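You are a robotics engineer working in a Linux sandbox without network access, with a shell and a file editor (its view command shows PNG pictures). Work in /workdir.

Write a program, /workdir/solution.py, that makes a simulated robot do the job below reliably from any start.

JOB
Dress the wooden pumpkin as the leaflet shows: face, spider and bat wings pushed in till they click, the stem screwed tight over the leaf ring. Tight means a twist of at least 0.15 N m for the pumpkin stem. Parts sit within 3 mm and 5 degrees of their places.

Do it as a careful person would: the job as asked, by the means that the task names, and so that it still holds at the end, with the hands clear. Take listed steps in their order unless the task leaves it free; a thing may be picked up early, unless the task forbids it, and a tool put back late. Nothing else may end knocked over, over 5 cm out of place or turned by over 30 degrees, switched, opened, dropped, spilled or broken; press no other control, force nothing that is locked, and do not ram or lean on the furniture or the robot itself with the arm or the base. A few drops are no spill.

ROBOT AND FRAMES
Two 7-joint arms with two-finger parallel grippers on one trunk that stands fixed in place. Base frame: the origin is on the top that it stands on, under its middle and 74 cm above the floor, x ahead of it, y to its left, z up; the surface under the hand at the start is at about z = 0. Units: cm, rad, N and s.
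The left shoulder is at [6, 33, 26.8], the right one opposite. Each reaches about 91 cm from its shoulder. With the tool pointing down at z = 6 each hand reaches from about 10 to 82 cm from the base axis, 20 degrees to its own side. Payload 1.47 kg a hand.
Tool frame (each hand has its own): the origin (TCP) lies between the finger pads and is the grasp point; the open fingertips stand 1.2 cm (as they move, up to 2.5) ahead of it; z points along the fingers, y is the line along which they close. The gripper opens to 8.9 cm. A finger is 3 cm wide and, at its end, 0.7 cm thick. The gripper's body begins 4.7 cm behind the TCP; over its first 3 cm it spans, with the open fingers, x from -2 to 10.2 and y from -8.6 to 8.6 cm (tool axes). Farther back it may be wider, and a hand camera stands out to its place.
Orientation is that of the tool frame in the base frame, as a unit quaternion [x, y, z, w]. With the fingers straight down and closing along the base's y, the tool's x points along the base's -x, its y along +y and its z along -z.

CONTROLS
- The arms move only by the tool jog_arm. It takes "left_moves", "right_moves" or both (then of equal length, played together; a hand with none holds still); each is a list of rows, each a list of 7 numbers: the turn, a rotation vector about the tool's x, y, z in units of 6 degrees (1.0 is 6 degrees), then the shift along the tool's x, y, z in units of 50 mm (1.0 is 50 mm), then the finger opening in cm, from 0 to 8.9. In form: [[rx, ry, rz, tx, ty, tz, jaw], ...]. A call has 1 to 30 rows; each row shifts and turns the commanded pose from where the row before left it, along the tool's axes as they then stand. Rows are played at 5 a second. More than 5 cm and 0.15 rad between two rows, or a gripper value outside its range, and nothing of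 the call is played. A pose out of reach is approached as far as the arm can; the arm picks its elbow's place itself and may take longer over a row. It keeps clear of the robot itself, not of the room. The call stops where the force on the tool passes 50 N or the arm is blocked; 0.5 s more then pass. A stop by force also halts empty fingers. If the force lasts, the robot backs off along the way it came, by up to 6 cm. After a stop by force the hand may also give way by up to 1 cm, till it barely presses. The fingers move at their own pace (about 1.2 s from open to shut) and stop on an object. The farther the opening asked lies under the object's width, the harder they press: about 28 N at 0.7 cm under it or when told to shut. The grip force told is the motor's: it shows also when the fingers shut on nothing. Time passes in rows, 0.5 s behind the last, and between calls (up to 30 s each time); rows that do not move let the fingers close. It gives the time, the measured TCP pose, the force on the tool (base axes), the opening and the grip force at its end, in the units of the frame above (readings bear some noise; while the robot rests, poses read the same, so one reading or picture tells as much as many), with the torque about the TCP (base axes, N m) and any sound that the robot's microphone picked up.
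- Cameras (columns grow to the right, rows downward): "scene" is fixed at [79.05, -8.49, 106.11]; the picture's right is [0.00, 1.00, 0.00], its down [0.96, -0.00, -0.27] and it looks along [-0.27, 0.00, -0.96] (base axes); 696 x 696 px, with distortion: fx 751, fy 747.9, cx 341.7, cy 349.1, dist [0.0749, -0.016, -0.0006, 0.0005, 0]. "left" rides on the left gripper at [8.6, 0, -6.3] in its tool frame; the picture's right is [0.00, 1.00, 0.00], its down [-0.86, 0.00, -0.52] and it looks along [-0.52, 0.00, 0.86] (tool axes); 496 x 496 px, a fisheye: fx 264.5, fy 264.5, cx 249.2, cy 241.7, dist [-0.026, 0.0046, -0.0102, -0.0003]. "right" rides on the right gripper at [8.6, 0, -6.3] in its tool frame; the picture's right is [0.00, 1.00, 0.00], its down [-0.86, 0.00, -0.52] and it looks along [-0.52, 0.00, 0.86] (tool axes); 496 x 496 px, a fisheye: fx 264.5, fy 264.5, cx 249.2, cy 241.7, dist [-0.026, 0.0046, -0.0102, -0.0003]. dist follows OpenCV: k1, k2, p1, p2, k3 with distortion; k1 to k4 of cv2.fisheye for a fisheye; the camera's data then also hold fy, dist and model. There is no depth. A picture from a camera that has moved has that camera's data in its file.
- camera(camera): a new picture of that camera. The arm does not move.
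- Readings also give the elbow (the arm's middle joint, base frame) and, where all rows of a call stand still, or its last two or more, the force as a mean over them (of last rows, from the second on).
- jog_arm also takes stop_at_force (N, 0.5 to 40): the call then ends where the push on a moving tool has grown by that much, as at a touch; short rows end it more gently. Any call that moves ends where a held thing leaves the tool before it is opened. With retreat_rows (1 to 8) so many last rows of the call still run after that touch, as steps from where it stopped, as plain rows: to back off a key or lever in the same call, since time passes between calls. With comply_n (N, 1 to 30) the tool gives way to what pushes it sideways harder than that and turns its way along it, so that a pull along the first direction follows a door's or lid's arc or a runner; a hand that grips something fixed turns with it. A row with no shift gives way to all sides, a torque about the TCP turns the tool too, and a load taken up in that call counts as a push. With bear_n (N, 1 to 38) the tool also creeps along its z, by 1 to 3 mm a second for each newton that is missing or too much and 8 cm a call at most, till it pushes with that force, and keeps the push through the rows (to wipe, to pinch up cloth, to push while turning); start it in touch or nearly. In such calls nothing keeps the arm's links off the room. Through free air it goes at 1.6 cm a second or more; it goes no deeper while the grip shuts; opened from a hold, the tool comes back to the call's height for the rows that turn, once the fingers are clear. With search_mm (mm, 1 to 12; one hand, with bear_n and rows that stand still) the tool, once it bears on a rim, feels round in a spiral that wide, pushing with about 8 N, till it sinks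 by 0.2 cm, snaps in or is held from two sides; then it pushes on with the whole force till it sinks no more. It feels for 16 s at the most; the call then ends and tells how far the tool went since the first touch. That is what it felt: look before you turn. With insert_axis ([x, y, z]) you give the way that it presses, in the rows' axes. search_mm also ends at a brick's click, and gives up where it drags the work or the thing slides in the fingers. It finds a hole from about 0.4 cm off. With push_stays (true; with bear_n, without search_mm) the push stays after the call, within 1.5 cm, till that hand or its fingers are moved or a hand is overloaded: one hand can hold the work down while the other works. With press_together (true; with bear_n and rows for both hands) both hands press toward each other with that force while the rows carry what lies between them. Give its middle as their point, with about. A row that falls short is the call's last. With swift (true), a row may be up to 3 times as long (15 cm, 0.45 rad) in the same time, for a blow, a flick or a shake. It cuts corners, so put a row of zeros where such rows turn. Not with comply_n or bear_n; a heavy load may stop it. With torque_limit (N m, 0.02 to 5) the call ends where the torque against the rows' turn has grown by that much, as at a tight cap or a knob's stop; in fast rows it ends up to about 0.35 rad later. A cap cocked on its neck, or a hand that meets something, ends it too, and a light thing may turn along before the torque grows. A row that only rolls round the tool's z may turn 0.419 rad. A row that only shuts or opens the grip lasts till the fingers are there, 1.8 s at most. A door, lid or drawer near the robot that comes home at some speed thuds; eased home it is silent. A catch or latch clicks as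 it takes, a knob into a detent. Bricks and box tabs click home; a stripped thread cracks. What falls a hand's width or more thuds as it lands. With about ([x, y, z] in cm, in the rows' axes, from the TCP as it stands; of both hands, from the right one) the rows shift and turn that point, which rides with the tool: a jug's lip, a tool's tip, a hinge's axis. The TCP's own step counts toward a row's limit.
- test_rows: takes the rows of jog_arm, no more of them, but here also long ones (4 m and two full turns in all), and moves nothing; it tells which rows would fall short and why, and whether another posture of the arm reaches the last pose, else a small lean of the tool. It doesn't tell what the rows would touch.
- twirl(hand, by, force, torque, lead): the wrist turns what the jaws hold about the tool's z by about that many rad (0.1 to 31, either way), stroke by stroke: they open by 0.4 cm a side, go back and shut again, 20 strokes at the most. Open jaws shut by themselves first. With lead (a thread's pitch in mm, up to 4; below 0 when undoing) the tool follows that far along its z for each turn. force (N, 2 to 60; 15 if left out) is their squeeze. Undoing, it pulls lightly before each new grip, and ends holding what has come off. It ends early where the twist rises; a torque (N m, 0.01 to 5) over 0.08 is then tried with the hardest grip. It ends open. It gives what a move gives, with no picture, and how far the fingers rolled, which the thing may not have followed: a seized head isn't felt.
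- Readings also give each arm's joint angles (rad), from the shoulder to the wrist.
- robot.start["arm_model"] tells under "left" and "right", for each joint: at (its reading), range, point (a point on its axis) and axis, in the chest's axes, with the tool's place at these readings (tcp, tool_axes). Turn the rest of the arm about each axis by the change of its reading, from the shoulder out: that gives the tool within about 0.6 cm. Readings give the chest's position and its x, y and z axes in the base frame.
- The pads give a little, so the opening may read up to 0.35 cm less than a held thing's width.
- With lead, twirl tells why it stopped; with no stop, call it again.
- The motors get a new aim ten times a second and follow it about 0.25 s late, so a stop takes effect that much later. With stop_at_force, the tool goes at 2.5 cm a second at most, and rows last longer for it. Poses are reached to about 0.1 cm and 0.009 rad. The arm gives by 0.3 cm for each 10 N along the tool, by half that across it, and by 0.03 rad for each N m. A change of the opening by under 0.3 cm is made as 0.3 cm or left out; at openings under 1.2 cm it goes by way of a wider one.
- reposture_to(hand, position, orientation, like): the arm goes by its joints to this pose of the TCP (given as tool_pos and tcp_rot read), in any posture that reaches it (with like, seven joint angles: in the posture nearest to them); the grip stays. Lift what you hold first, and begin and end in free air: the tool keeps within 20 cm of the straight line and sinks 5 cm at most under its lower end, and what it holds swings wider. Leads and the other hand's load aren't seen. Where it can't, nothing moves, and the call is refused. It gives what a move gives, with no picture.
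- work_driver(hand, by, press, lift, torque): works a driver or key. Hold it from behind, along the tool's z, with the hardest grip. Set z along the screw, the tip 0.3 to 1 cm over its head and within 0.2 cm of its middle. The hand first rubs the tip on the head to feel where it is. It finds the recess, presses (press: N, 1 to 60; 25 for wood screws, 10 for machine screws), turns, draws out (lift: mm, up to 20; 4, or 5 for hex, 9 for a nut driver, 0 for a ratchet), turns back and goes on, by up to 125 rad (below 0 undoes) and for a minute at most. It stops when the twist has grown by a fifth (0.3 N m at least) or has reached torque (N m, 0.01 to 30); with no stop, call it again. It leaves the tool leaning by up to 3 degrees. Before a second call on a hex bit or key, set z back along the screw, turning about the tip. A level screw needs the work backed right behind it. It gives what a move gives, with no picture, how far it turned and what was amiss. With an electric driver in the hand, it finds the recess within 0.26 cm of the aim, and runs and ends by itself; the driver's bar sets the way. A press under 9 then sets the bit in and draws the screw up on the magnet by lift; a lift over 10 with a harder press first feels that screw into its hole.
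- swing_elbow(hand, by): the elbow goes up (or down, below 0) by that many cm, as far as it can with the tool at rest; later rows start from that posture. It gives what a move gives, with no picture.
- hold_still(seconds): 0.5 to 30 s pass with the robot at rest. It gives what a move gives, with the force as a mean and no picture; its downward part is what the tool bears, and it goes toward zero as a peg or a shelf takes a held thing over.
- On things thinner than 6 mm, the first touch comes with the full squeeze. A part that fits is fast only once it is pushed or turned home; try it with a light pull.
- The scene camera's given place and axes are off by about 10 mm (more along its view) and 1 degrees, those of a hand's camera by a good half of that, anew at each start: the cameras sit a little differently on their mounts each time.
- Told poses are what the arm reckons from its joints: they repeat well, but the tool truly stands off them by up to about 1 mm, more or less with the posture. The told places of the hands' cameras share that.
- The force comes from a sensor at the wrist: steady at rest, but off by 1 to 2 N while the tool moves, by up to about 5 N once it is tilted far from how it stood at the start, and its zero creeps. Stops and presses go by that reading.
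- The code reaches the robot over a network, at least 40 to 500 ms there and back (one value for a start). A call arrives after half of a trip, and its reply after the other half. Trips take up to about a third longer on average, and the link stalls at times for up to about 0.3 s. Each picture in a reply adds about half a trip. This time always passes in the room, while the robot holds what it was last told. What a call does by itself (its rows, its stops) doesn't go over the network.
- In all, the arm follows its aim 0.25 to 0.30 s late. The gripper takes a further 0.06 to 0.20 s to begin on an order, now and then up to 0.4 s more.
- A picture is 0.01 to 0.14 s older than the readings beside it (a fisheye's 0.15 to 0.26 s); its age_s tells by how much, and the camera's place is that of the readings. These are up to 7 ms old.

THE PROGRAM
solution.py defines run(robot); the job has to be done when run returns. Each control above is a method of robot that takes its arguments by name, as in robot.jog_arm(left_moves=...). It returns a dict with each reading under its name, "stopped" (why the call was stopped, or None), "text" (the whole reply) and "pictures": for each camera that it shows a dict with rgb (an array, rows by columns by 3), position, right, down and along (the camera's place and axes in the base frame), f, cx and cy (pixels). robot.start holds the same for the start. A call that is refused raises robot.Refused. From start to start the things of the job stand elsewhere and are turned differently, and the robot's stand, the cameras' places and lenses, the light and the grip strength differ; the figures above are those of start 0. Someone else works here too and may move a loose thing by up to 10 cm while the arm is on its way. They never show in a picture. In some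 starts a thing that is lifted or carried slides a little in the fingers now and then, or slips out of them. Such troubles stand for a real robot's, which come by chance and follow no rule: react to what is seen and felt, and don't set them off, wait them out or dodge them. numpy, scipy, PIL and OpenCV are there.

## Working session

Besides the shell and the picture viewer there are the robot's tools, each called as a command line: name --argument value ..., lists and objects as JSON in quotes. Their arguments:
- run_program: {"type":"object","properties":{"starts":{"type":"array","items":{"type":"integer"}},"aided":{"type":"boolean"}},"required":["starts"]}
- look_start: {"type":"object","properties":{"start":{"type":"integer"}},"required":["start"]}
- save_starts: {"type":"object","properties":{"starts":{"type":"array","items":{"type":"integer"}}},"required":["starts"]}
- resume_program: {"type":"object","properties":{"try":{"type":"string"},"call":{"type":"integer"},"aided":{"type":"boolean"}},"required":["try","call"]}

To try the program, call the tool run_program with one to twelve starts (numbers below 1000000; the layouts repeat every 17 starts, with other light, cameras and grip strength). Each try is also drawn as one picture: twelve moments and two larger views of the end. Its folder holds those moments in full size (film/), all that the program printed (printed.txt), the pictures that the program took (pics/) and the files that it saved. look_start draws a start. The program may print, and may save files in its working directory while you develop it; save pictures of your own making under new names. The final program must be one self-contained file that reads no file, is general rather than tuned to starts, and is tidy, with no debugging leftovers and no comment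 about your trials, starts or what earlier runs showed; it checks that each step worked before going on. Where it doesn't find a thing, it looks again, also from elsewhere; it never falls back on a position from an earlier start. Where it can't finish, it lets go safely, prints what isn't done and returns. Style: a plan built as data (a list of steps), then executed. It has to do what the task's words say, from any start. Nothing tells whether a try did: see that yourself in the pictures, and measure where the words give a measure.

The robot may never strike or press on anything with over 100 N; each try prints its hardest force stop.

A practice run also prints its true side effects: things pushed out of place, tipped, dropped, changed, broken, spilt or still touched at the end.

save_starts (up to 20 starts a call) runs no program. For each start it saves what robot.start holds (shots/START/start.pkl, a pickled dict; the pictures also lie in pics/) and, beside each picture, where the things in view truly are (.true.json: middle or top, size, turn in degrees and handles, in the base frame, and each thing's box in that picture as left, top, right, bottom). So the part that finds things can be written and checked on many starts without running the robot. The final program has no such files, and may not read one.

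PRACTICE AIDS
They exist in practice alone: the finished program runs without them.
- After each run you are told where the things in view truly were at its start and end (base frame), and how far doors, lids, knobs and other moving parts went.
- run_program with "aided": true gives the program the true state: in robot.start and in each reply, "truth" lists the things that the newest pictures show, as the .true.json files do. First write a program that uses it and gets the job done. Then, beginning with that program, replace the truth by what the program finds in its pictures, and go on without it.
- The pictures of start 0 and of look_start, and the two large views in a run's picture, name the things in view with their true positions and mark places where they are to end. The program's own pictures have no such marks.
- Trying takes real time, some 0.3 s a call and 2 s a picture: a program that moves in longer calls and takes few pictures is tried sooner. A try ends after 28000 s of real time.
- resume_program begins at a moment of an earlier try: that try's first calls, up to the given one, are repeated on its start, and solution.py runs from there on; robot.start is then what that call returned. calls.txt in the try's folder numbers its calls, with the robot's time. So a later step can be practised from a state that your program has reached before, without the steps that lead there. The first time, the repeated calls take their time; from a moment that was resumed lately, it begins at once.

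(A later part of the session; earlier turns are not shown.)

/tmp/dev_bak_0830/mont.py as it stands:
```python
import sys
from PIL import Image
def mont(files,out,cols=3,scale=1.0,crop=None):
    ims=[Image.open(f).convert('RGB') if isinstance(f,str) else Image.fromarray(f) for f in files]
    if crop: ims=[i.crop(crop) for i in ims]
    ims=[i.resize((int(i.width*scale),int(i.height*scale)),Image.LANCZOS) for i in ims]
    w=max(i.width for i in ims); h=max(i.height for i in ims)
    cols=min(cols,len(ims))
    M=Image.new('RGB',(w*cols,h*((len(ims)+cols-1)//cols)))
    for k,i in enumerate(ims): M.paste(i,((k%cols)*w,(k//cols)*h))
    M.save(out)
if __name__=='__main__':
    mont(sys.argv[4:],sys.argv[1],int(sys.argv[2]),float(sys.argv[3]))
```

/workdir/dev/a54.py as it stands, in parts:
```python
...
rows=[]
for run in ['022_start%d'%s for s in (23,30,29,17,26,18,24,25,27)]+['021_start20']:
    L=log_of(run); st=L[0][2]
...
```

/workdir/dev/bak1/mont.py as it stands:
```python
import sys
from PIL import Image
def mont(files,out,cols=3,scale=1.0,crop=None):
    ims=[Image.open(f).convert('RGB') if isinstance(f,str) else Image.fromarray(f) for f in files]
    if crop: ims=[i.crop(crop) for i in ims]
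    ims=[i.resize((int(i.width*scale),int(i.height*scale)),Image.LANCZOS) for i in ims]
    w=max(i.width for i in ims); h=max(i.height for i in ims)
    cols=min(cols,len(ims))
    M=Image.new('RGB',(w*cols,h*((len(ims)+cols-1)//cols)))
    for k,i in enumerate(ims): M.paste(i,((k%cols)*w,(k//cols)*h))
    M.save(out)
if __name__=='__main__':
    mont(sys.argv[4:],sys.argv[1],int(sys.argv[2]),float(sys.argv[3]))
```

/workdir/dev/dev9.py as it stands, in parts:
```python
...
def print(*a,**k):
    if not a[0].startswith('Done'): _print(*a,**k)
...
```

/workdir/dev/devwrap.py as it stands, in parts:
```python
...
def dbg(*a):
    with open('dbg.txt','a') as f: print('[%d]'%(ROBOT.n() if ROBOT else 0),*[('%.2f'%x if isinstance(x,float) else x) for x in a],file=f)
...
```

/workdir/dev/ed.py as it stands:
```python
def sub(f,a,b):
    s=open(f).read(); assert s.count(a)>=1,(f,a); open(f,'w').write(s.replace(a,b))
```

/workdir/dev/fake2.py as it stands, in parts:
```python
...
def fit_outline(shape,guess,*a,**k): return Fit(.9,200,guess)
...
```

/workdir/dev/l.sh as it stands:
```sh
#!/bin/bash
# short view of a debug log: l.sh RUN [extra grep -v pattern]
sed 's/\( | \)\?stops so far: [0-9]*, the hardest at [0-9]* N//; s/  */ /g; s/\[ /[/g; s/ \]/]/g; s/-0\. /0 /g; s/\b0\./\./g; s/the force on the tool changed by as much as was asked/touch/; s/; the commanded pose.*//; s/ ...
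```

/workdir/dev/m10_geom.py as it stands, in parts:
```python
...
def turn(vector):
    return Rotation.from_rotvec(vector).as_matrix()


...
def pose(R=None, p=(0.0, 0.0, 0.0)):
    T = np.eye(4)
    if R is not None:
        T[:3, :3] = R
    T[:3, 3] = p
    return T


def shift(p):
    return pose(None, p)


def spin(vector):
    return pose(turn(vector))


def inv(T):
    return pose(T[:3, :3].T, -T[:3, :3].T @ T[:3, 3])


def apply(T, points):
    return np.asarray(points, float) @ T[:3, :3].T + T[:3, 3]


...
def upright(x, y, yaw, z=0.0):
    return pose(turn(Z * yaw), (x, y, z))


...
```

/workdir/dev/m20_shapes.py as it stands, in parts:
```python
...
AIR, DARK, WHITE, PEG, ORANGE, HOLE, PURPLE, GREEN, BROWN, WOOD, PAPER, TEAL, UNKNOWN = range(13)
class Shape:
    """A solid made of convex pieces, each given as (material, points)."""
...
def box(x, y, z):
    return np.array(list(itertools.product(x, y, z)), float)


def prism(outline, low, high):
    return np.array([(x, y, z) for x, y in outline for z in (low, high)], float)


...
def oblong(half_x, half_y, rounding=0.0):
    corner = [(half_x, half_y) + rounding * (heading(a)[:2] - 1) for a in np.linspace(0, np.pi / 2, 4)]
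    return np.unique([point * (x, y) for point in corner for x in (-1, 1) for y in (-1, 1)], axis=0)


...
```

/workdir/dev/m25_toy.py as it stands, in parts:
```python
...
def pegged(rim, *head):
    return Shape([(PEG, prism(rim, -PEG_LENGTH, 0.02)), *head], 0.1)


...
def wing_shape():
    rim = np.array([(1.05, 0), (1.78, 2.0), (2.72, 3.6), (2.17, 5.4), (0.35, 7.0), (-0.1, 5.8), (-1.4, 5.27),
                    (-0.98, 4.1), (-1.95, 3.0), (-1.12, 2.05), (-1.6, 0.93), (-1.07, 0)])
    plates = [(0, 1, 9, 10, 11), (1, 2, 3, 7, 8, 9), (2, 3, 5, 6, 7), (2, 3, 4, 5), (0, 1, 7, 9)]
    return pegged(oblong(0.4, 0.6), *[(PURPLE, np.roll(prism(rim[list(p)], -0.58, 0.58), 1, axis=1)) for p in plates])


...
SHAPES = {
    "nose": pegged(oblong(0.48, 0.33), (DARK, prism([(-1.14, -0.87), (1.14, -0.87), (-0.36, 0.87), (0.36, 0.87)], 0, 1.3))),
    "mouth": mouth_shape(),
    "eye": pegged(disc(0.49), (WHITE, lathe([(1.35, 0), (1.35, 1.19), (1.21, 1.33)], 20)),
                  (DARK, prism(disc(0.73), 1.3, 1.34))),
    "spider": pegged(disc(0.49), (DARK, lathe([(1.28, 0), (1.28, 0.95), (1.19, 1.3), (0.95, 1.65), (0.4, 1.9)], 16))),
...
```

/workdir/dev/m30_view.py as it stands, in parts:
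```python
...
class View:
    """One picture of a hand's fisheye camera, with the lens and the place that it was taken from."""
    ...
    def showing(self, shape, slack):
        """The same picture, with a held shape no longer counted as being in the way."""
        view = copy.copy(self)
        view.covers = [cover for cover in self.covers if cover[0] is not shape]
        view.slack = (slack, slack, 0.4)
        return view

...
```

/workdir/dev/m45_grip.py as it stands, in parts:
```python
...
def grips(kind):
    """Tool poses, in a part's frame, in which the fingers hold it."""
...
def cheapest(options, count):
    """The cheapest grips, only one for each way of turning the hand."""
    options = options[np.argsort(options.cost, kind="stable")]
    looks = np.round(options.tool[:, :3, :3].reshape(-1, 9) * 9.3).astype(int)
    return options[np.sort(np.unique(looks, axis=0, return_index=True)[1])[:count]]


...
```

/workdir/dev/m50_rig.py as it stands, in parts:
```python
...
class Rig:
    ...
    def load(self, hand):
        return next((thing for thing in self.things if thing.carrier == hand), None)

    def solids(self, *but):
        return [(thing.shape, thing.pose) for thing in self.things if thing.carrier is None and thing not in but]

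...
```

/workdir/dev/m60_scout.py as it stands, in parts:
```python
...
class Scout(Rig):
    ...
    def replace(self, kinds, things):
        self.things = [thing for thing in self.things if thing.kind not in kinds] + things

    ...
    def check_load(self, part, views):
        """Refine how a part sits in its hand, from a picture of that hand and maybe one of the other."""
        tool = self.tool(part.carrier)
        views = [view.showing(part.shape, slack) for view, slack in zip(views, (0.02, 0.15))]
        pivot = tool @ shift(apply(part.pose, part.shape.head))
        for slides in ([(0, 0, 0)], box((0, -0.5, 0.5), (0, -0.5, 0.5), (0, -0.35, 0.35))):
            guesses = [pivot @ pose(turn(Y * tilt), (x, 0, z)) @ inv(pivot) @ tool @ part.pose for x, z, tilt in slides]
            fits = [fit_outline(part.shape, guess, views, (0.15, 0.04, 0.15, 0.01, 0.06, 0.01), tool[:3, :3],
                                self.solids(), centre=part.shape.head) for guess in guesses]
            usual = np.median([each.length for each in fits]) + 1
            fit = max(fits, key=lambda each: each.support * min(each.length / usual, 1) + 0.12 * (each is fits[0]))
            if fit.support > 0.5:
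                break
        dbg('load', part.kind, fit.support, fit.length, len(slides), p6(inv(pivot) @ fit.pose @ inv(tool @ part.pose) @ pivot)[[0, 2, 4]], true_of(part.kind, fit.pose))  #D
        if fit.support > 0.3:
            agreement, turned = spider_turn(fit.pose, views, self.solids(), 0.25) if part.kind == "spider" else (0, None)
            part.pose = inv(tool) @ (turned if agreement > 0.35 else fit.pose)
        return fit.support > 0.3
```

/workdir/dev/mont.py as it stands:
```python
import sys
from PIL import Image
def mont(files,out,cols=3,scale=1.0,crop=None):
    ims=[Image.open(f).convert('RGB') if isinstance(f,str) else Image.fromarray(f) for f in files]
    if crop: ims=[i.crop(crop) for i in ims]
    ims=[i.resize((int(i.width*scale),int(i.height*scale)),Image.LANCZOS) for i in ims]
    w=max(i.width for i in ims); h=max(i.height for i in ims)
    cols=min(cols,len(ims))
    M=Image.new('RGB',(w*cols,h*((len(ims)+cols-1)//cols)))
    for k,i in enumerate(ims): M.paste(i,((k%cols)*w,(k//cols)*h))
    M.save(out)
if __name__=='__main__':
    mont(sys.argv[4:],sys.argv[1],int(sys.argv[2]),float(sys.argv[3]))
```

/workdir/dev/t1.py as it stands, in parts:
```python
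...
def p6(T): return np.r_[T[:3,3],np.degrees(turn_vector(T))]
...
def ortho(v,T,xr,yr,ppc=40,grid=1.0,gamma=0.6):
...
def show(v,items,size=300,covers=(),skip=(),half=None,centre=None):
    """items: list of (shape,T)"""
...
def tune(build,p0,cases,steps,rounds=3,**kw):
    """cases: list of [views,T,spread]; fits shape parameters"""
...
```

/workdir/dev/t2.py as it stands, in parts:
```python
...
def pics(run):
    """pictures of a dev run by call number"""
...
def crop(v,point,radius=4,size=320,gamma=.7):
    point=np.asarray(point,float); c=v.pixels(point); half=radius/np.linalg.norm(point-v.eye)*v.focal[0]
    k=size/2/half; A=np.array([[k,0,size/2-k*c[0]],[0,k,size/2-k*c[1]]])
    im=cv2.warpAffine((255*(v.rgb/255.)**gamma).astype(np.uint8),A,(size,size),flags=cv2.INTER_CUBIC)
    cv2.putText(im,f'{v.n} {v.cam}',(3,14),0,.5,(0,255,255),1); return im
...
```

```bash
cd /workdir/dev; W=150 ./l.sh 022_start22 'eased\|pull' | sed -n '/===== 8/,/^\[52[0-9]\] load/p'; cat ../runs/022_start*/dbg.txt | grep '\] load wing' | sed 's/.*tilt //; s/ yaw.*//' | tr '\n' ' '
```

```text
[471] ===== 8 push_in left wing t 894 real 1991
[477] identify wing wing 6.60/.83 0 wing .00/.33 0 wing .00/.25 107 wing .00/.22 81 wing .00/.21 103
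[477] ways wing 4 -.5 0 99.0 17 6.1
[477] pick right .17 -.47 fit True pass False 1.20 2.60 [. 0 -1.] lean 0 ERR [.03 .05 .] tilt 1/0 yaw 90/90
[480] follow .94 379.55 [.01 -.04 0 -.12 -.23 -.01]
[482] follow .79 547.90 [.07 . . -.08 -.74 .96]
[484] grasp right 1.20 1.21
[486] load wing .80 608.29 1 [.04 .01 -2.5] ERR [.05 . -.] tilt 3/0 yaw 90/89
[491] pumpkin .74 1481.52 3 [.05 -.42 -2.55] ERR [.11 -.08 .01] yaw -93.0/-93
[493] grasp left 2.70 2.75
[496] load wing .79 632.65 1 [.08 -.05 -.1] ERR [.06 -.03 .07] tilt 65/68 yaw 0/0
[496] pumpkin .70 1799.65 3 [-.06 .08 -1.03] ERR [.06 -.14 .02] yaw -94.0/-94
[499] load wing .69 764.39 1 [.09 .04 -4.74] ERR [.02 .06 .09] tilt 60/68 yaw -4/-4
[499] pumpkin .70 3701.39 3 [-.01 0 .02] ERR [.06 -.13 .02] yaw -94.0/-94
[502] load wing .68 782.65 1 [.11 -.08 .07] ERR [.03 -.03 .15] tilt 65/73 yaw -4/-3
[502] pumpkin .69 5601.21 3 [. .01 -.02] ERR [.06 -.13 .02] yaw -94.0/-94
[504] <jog_arm> stopped in row 6 (right hand): touch
[504] slide 1.53 [-.4 -.2 -.9]
[505] <jog_arm> the right tool went since the first touch: [-.55, .78, -.39] | stopped in row 10 (right hand): sank
[505] searched [-.5 -.18 .69 -2.17 -1. -.88] [-.98 -6.51 2.5]
[506] SETBACK the wing does not go in attempt push_in slide_on make_sure_in
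[513] load wing .82 595.56 1 [-.07 -.08 2.82] ERR [.01 -.07 .16] tilt 66/69 yaw -5/-5
[518] pumpkin .75 1402.57 3 [.07 -.21 -6.88] ERR [.07 -.09 .02] yaw -100.9/-101
[520] grasp left 2.70 2.65
[523] load wing .73 630.52 1 [0 . -.29] ERR [.06 -.06 .11] tilt 65/68 yaw -4/-4
6/0 67/60 57/58 65/66 2/0 62/63 64/66 64/66 0/0 64/65 65/66 65/67 65/67 4/0 61/61 64/65 65/66 4/1 66/69 65/68 65/68 0/0 64/65 64/66 63/66 3/0 65/68 60/68 65/73 66/69 65/68 66/68 65/68 1/0 64/65 65/66 65/66 1/0 62/64 65/67 65/67 4/1 66/69 65/67 65/67 1/0 63/64 65/66 65/66 4/0 66/69 64/68 64/68 1/0 64/64 14/15 64/66 65/66 67/67 65/65 7/1 2/0 65/67 65/67 65/67 2/0 65/67 65/67 65/67 1/0 63/65 65/66 65/67 1/0 65/66 65/66 65/66 2/0 62/63 65/66 65/66 1/1 68/69 65/66 65/66 
```

```bash
cd /workdir/dev; sed -n '/def tune/,$p' t1.py; cat > a60.py <<'E'
from t2 import *
V,S=pics('022_start22')
ims=[]
for a,b in ((486,None),(495,496),(498,499)):
    t=min([t for t in V[a].truth if 'wing' in t['name']],key=lambda t:np.linalg.norm(t['centre']-V[a].tool[:3,3])); print(t)
    g=grips('wing'); g=g[g.fitting]; g=g[np.abs(g.cost-g.cost.min())<1e-6]
    tool=V[a].tool; print(len(g),[p6(x) for x in g.tool])
    vs=[V[n].showing(None,s) for n,s in ((a,.02),(b,.15)) if n]
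    fits=[fit_outline(SHAPES['wing'],tool@inv(x),vs,(0.15,0.04,0.15,0.01,0.0001,0.01),tool[:3,:3]) for x in g.tool]
    f=max(fits,key=first); print(f.support)
    for v in vs: ims.append(show(v,[(SHAPES['wing'],f.pose)],420))
cv2.imwrite('/tmp/a.png',np.vstack([np.hstack(ims[:3]),np.hstack(ims[-3:])])[...,::-1])
E
python a60.py
```

```text
def tune(build,p0,cases,steps,rounds=3,**kw):
    """cases: list of [views,T,spread]; fits shape parameters"""
    p=np.array(p0,float)
    for it in range(rounds):
        s=build(p); data=[]
        for c in cases:
            f=fit_outline(s,c[1],c[0],c[2],**kw); c[3:]=[f]
            for v in c[0]:
                l=outline(s,f.pose,v,(),kw.get('skip',()))
                if len(l.points): data.append((c,v,f.pose,l,*find_edges(l,f.pose,v,4 if it<rounds-1 else 2)))
        S=[build(p+e*st) for e,st in zip(np.eye(len(p)),steps)]
        rows=[];r=[];w=[]; nv=len(data)
        for k,(c,v,T,l,n,px,off,tr) in enumerate(data):
            at=v.pixels(apply(T,l.points)); J=np.zeros((len(at),len(p)+6*len(cases)+3*nv))
            for j,s2 in enumerate(S):
                l2=outline(s2,T,v,(),kw.get('skip',()))
                if not len(l2.points): continue
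                a2=v.pixels(apply(T,l2.points)); d,i=cKDTree(np.c_[a2,3*l2.outward]).query(np.c_[at,3*l.outward])
                J[:,j]=((a2[i]-at)*n).sum(1)*(d<4)
            A=pose(None,apply(T,s.middle)); ci=[id(x) for x in cases].index(id(c))
            for j in range(6): J[:,len(p)+6*ci+j]=((v.pixels(apply(nudge(A,1e-3*np.eye(6)[j]*c[2][j])@inv(A)@T,l.points))-at)*n).sum(1)/1e-3
            for j in range(3): J[:,len(p)+6*len(cases)+3*k+j]=((v.pixels(apply(T,l.points)+np.eye(3)[j]*v.slack)-at)*n).sum(1)
            rows.append(J); r.append(off); w.append(tr*l.weight)
        J=np.vstack(rows); r=np.concatenate(r); w0=np.concatenate(w); x=np.zeros(J.shape[1])
        P=np.diag(np.r_[np.full(len(p),0.01),np.ones(len(x)-len(p))])
        for tol in (3,2,1,.7,.7):
            w=w0/(1+((r-J@x)/tol)**2)**2; H=J.T@(J*w[:,None])+P; x=np.linalg.solve(H,J.T@(w*r))
        p=p+x[:len(p)]*steps
    print('p',p,'\nsd',np.sqrt(np.diag(np.linalg.inv(H)))[:len(p)]*steps,'med %.2f'%np.median(np.abs(r-J@x)),np.percentile([c[3].support for c in cases],[10,50,90]))
    return p
{'name': 'bat wing', 'centre': [44.6, -21.5, 10.4], 'size': [1.2, 4.8, 8.6], 'yaw': 89.0, 'tilt': 0, 'foot_top_z': [6.1, 14.7]}
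2 [array([  0.  ,   0.3 ,   4.11, 127.28, 127.28,  -0.  ]), array([   0.  ,    0.3 ,    4.11,  127.28, -127.28,    0.  ])]
0.719028194685081
{'name': 'bat wing', 'centre': [54.2, -12.0, 13.5], 'size': [1.2, 4.8, 8.6], 'yaw': 0.0, 'tilt': 68, 'foot_top_z': [9.7, 17.4]}
2 [array([  0.  ,   0.3 ,   4.11, 127.28, 127.28,  -0.  ]), array([   0.  ,    0.3 ,    4.11,  127.28, -127.28,    0.  ])]
0.763191985573397
{'name': 'bat wing', 'centre': [53.1, -8.1, 11.5], 'size': [1.2, 4.8, 8.6], 'yaw': -4.0, 'tilt': 68, 'foot_top_z': [7.7, 15.4]}
2 [array([  0.  ,   0.3 ,   4.11, 127.28, 127.28,  -0.  ]), array([   0.  ,    0.3 ,    4.11,  127.28, -127.28,    0.  ])]
0.766259085361401
```

View /tmp/a.png

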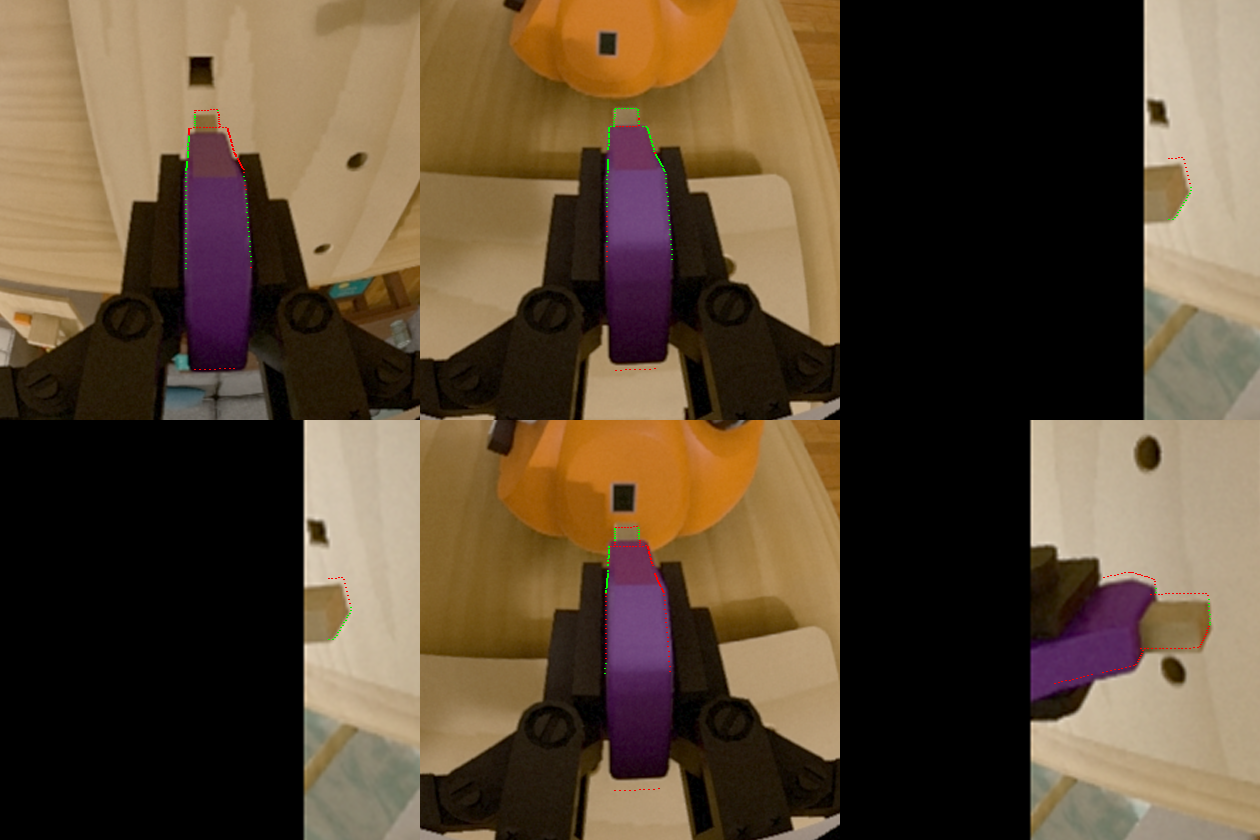

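```bash
cd /workdir/dev; cat > a61.py <<'E'
from t2 import *
cases=[]
for s in (17,18,21,22,24,26,27,30):
    V,S=pics('022_start%d'%s); txt=open(f'../runs/022_start{s}/dbg.txt').read().splitlines()
    g=grips('wing'); g=g[g.fitting]; g=cheapest(g,24)
    for l in txt:
        if '] pick' in l: pick=l
        if '] ways wing 4' in l:
            n=int(l[1:l.index(']')]); vs=[V[k] for k in V if n-4<=k<=n][-2:]
            t=min([t for t in V[n].truth if 'wing' in t['name']],key=lambda t:np.linalg.norm((t['centre']-V[n].tool[:3,3])[:2]))
            T=upright(*t['centre'][:2],np.radians(t['yaw']),t['centre'][2])@shift((0,-.4,-2.7))
            cases.append([vs,T,(.2,.2,.05,.005,.005,.03),'board'])
        if '] load wing' in l and 'tilt 6' in l and int(l.split('/')[1].split()[0])>60:
            n=int(l[1:l.index(']')])
            if n-1 not in V: continue
            tool=V[n-1].tool; t=min([t for t in V[n-1].truth if 'wing' in t['name']],key=lambda t:np.linalg.norm(t['centre']-tool[:3,3]))
            T=upright(*t['centre'][:2],np.radians(t['yaw']),t['centre'][2])@spin(X*np.radians(t['tilt']))@shift((0,-.4,-2.7))
            vs=[V[n-1].showing(None,.02),V[n].showing(None,.15)]
            cases.append([vs,T,(.2,.2,.2,.007,.007,.007),'hand'])
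    for c in cases:
        for v in c[0]: v.last=None
pickle.dump([[[v.__dict__|{'covers':[]} for v in c[0]],*c[1:],[[ (s.pieces,T) for s,T in v.covers] for v in c[0]]] for c in cases],open('wingcases.pkl','wb'))
B=[]
for c in cases:
    f=fit_outline(SHAPES['wing'],c[1],c[0],c[2])
    for v in c[0]:
        e=apply(inv(f.pose),v.eye)-(0,0,3); B.append((abs(e[0])/(e@e),v,f.pose,c[3],f.support))
B=[b for b in B if b[3]=='board']; B.sort(key=lambda b:-b[0])
ims=[]
for b in B[:3]:
    v,T=b[1:3]; sx=np.sign(apply(inv(T),v.eye)[0])
    im=ortho(v,T@pose(np.array([[0,0,1],[1,0,0],[0,1,0.]]),(.58*sx,0,0)),(-2.8,3.2),(-1,8),ppc=70)
    for m,p in SHAPES['wing'].pieces[1:]:
        for q in p: cv2.circle(im,(int((q[1]+2.8)*70),int((8-q[2])*70)),3,(255,255,0),-1)
    ims.append(im)
cv2.imwrite('/tmp/a.png',np.hstack(ims)[...,::-1]); print(len(cases))
E
python a61.py
```

```text
66
```

View /tmp/a.png

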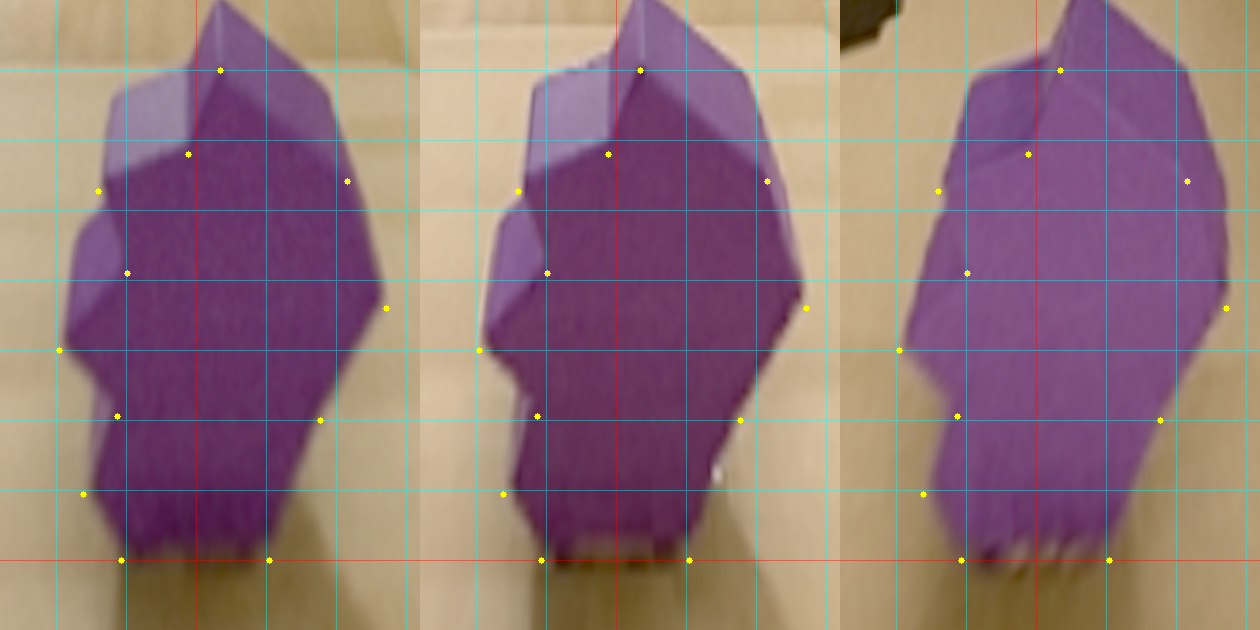

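```bash
cd /workdir/dev; cat > a62.py <<'E'
from t2 import *
raw=pickle.load(open('wingcases.pkl','rb')); cases=[]
for vs,T,sp,what,cov in raw:
    views=[]
    for d,c in zip(vs,cov):
        v=View.__new__(View); v.__dict__.update(d); v.covers=[(Shape(p),P) for p,P in c]; v.slack=(min(v.slack[0],.15),)*3; views.append(v)
    cases.append([views,T,sp,what])
kinds=[c.pop() for c in cases]
def build(p):
    rim=p[:24].reshape(12,2); rim[[0,11],1]=0
    plates = [(0, 1, 9, 10, 11), (1, 2, 3, 7, 8, 9), (2, 3, 5, 6, 7), (2, 3, 4, 5), (0, 1, 7, 9)]
    return pegged(oblong(p[25], p[26]), *[(PURPLE, np.roll(prism(rim[list(q)], -p[24], p[24]), 1, axis=1)) for q in plates])
p0=np.r_[np.array([(1,0),(1.75,2.15),(2.72,3.8),(2.15,5.5),(.33,6.9),(-.1,5.95),(-1.35,5.45),(-1,4.25),(-1.92,3.15),(-1.15,2.2),(-1.55,1.1),(-1,0)]).ravel(),.58,.4,.6]
use=[c for c,k in zip(cases,kinds) if k=='board']+[c for c,k in zip(cases,kinds) if k=='hand'][2::3]
p=tune(build,p0,use,np.full(27,.03),3)
print(p[:24].reshape(12,2).round(2).tolist(),p[24:])
for name,s in (('old',SHAPES['wing']),('new',build(p))):
  for sig in (.06,.02):
    e=[];e1=[]
    for c,k in zip(cases,kinds):
        if k=='hand':
            for out,vs in ((e,c[0]),(e1,c[0][:1])):
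                f=fit_outline(s,c[1],vs,(.15,.1,.15,.01,sig,.01),c[0][0].tool[:3,:3],centre=s.head); out.append((p6(inv(c[1])@f.pose)[3],f.support))
    print(name,sig,np.percentile(np.array(e)[:,0],[0,10,50,90,100]),np.percentile(np.array(e1)[:,0],[0,10,50,90,100]),np.median(np.array(e)[:,1]))
E
python a62.py
```

```text
p [ 0.99  0.    2.07  2.52  2.79  3.53  2.15  5.48  0.4   6.91 -0.11  5.72 -1.33  5.28 -0.96  4.18 -1.92  3.05 -1.16  2.14 -1.53  0.78 -0.98  0.    0.57  0.38  0.55] 
sd [0.01 0.3  0.03 0.06 0.01 0.02 0.01 0.02 0.01 0.01 0.02 0.02 0.01 0.01 0.02 0.03 0.01 0.01 0.02 0.03 0.01 0.02 0.03 0.3  0.   0.   0.01] med 0.27 [0.78 0.84 0.88]
[[0.99, 0.0], [2.07, 2.52], [2.79, 3.53], [2.15, 5.48], [0.4, 6.91], [-0.11, 5.72], [-1.33, 5.28], [-0.96, 4.18], [-1.92, 3.05], [-1.16, 2.14], [-1.53, 0.78], [-0.98, 0.0]] [0.57 0.38 0.55]
old 0.06 [-7.51 -3.17 -1.45 -0.56  0.81] [-7.98 -3.39 -1.02 -0.59  0.81] 0.8188565722679735
old 0.02 [-7.55 -3.1  -1.19 -0.49  0.8 ] [-7.78 -3.16 -0.91 -0.45  0.8 ] 0.8187464799382953
new 0.06 [-6.04 -1.81 -0.4   0.38  2.67] [-6.58 -1.89 -0.36  0.42  2.67] 0.830832322349031
new 0.02 [-5.8  -1.76 -0.31  0.28  1.66] [-6.01 -1.74 -0.26  0.34  1.66] 0.8310511112181579
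```

```bash
cd /workdir/dev; python - <<'E'
from ed import sub
s=open('m25_toy.py').read(); a=s.index('    rim = np.array([(1.05, 0)'); b=s.index('    plates = ')
s=s[:a]+'''    rim = np.array([(0.99, 0), (1.9, 2.2), (2.79, 3.55), (2.15, 5.48), (0.4, 6.91), (-0.11, 5.75), (-1.33, 5.3),
                    (-0.96, 4.18), (-1.92, 3.05), (-1.16, 2.14), (-1.53, 0.85), (-0.98, 0)])
'''+s[b:]
s=s.replace('pegged(oblong(0.4, 0.6), *[(PURPLE, np.roll(prism(rim[list(p)], -0.58, 0.58)','pegged(oblong(0.38, 0.57), *[(PURPLE, np.roll(prism(rim[list(p)], -0.57, 0.57)')
open('m25_toy.py','w').write(s)
s=open('a62.py').read(); s=s[:s.index('def build')]+'''
s=SHAPES['wing']
for tilt in (0,5,-5,12,-12):
    e=[]
    for c,k in zip(cases,kinds):
        if k=='hand':
            g=c[1]@shift((0,.3,4))@spin(X*np.radians(tilt))@shift((0,-.3,-4))
            fs=[fit_outline(s,g,c[0],(.15,.1,.15,.01,sig,.01),c[0][0].tool[:3,:3],centre=s.head) for sig in (.002,.06)]
            e.append([p6(inv(c[1])@f.pose)[3] for f in fs]+[fs[1].support-fs[0].support])
    e=np.array(e); print(tilt,*[np.percentile(x,[0,10,50,90,100]) for x in e.T], 'gain at outliers',e[np.abs(e[:,1])>3,2][:6])
'''
open('a63.py','w').write(s)
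E
python a63.py
```

```text
0 [-0.24 -0.2  -0.03  0.01  0.04] [-6.18 -2.05 -0.56  0.15  1.1 ] [-0.08 -0.    0.    0.05  0.09] gain at outliers [-0.08]
5 [4.9  4.92 4.95 4.99 5.  ] [-6.15 -2.03 -0.51  0.3   2.35] [0.03 0.08 0.17 0.23 0.25] gain at outliers [0.03]
-5 [-5.23 -4.99 -4.96 -4.92 -4.87] [-6.14 -2.05 -0.71  0.    1.86] [0.   0.1  0.15 0.22 0.28] gain at outliers [0.]
12 [11.91 11.96 11.98 12.   12.01] [-2.24 -1.76 -0.02  7.94 13.55] [-0.02  0.05  0.33  0.4   0.44] gain at outliers [ 0.    0.11  0.   -0.01  0.16  0.05]
-12 [-12.   -11.99 -11.98 -11.96 -11.94] [-10.89  -8.7   -1.19  -0.34   0.5 ] [0.01 0.03 0.31 0.44 0.5 ] gain at outliers [0.02 0.1  0.1  0.02 0.06 0.15]
```

```bash
cd /workdir/dev; python - <<'E'
s=open('m60_scout.py').read(); a=s.index('        for slides in ([(0, 0, 0)]'); b=s.index("        dbg('load'")
s=s[:a]+'''
        def slid(x, z, tilt, play=0.06):
            guess = pivot @ pose(turn(Y * tilt), (x, 0, z)) @ inv(pivot) @ tool @ part.pose
            return fit_outline(part.shape, guess, views, (0.15, 0.04, 0.15, 0.01, play, 0.01), tool[:3, :3],
                               self.solids(), centre=part.shape.head)

        firm, loose = slid(0, 0, 0, 0.003), slid(0, 0, 0)
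        fit = loose if loose.support > firm.support + 0.04 else firm
        if fit.support < 0.5:
            fits = [fit] + [slid(*slide) for slide in box((0, -0.5, 0.5), (0, -0.5, 0.5), (0, -0.35, 0.35))[1:]]
            usual = np.median([each.length for each in fits]) + 1
            fit = max(fits, key=lambda each: each.support * min(each.length / usual, 1) + 0.12 * (each is fits[0]))
'''+s[b:].replace('len(slides)','fit is firm')
open('m60_scout.py','w').write(s)
E
W=190 ./l.sh 022_start29 'follow' | head -24
cat > a64.py <<'E'
from t2 import *
V,S=pics('022_start29'); ims=[]
for n in [k for k in V if k>20][:9]:
    t=[t for t in V[n].truth if 'nose' in t['name']][0]; print(n,t['centre'],t['yaw'],t['tilt']); ims.append(crop(V[n],t['centre'],4,310))
cv2.imwrite('/tmp/a.png',np.vstack([np.hstack(ims[:4]),np.hstack(ims[4:8])])[...,::-1])
E
python a64.py
```

```text
[0] ===== 0 push_in nose t 0 real 0
[11] mount left [0 .17 -.41 -.53 -.67 -.39] .88
[20] mount right [.26 .33 .19 -.03 -.18 .65] .86
[20] survey leaflet [21. -6.] bin [35. 54.] pumpkin [49. 3.] board [52. 28.] board [52. -22.] nose [62. -34.] mouth [44. 40.] eye [65. 39.] eye [60. -11.] spider [37. -14.] wing [45. -27.] w
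[25] identify nose nose 1.84/.83 89 nose 1.18/.67 90 nose .62/.55 89 nose .60/.51 90 nose .20/.42 67
[25] ways nose 0 99.0 0 99.0 12 13.7
[25] pick right 13.80 13.67 fit False pass False 2.38 3.78 [. -1. .] lean 0 ERR [-.03 -.03 .03] tilt 90/90 yaw 17/17
[32] <jog_arm> stopped in row 1 (right hand): the force on the tool passed its limit at 50 N (the readings are from after the stop)
[32] grasp right 2.38 .05
[32] SETBACK the fingers missed the nose attempt push_in fetch pick_up
[42] identify nose nose 2.04/.84 89 nose 1.08/.65 89 nose .67/.54 89 nose .50/.48 90 nose .18/.41 67
[42] ways nose 0 99.0 0 99.0 12 13.7
[42] pick right 13.77 13.67 fit False pass False 2.38 3.78 [. -1. .] lean 0 ERR [-.07 -.03 .01] tilt 90/90 yaw 17/17
[49] <jog_arm> stopped in row 1 (right hand): the force on the tool passed its limit at 50 N (the readings are from after the stop)
[49] grasp right 2.38 .00
[49] SETBACK the fingers missed the nose attempt push_in fetch pick_up
[59] identify nose nose 1.80/.83 89 nose .90/.62 90 nose .79/.59 89 nose .72/.55 90 nose .28/.43 90
[59] ways nose 0 99.0 0 99.0 12 13.7
[59] pick right 13.85 13.67 fit False pass False 2.38 3.78 [. -1. .] lean 0 ERR [-.01 -.01 .03] tilt 90/90 yaw 17/17
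[66] <jog_arm> stopped in row 1 (right hand): the force on the tool passed its limit at 51 N (the readings are from after the stop)
[66] grasp right 2.38 .00
[66] SETBACK the fingers missed the nose attempt push_in fetch pick_up
[90] survey leaflet [21. -6.] bin [35. 54.] pumpkin [49. 3.] board [52. 28.] board [52. -22.] nose [64. -33.] mouth [44. 40.] eye [65. 39.] eye [60. -10.] spider [37. -14.] wing [43. 34.] wi
[95] identify nose nose 2.04/.85 89 nose 1.17/.65 89 nose .65/.54 89 nose .58/.50 90 nose .24/.43 67
23 [62.3, -33.7, 0.9] 17.0 90
25 [62.3, -33.7, 0.9] 17.0 90
28 [62.3, -33.7, 0.9] 17.0 90
30 [62.3, -33.7, 0.9] 17.0 90
40 [62.4, -33.6, 0.9] 17.0 90
42 [62.4, -33.6, 0.9] 17.0 90
45 [62.4, -33.6, 0.9] 17.0 90
47 [62.4, -33.6, 0.9] 17.0 90
57 [62.9, -33.5, 0.9] 17.0 90
```

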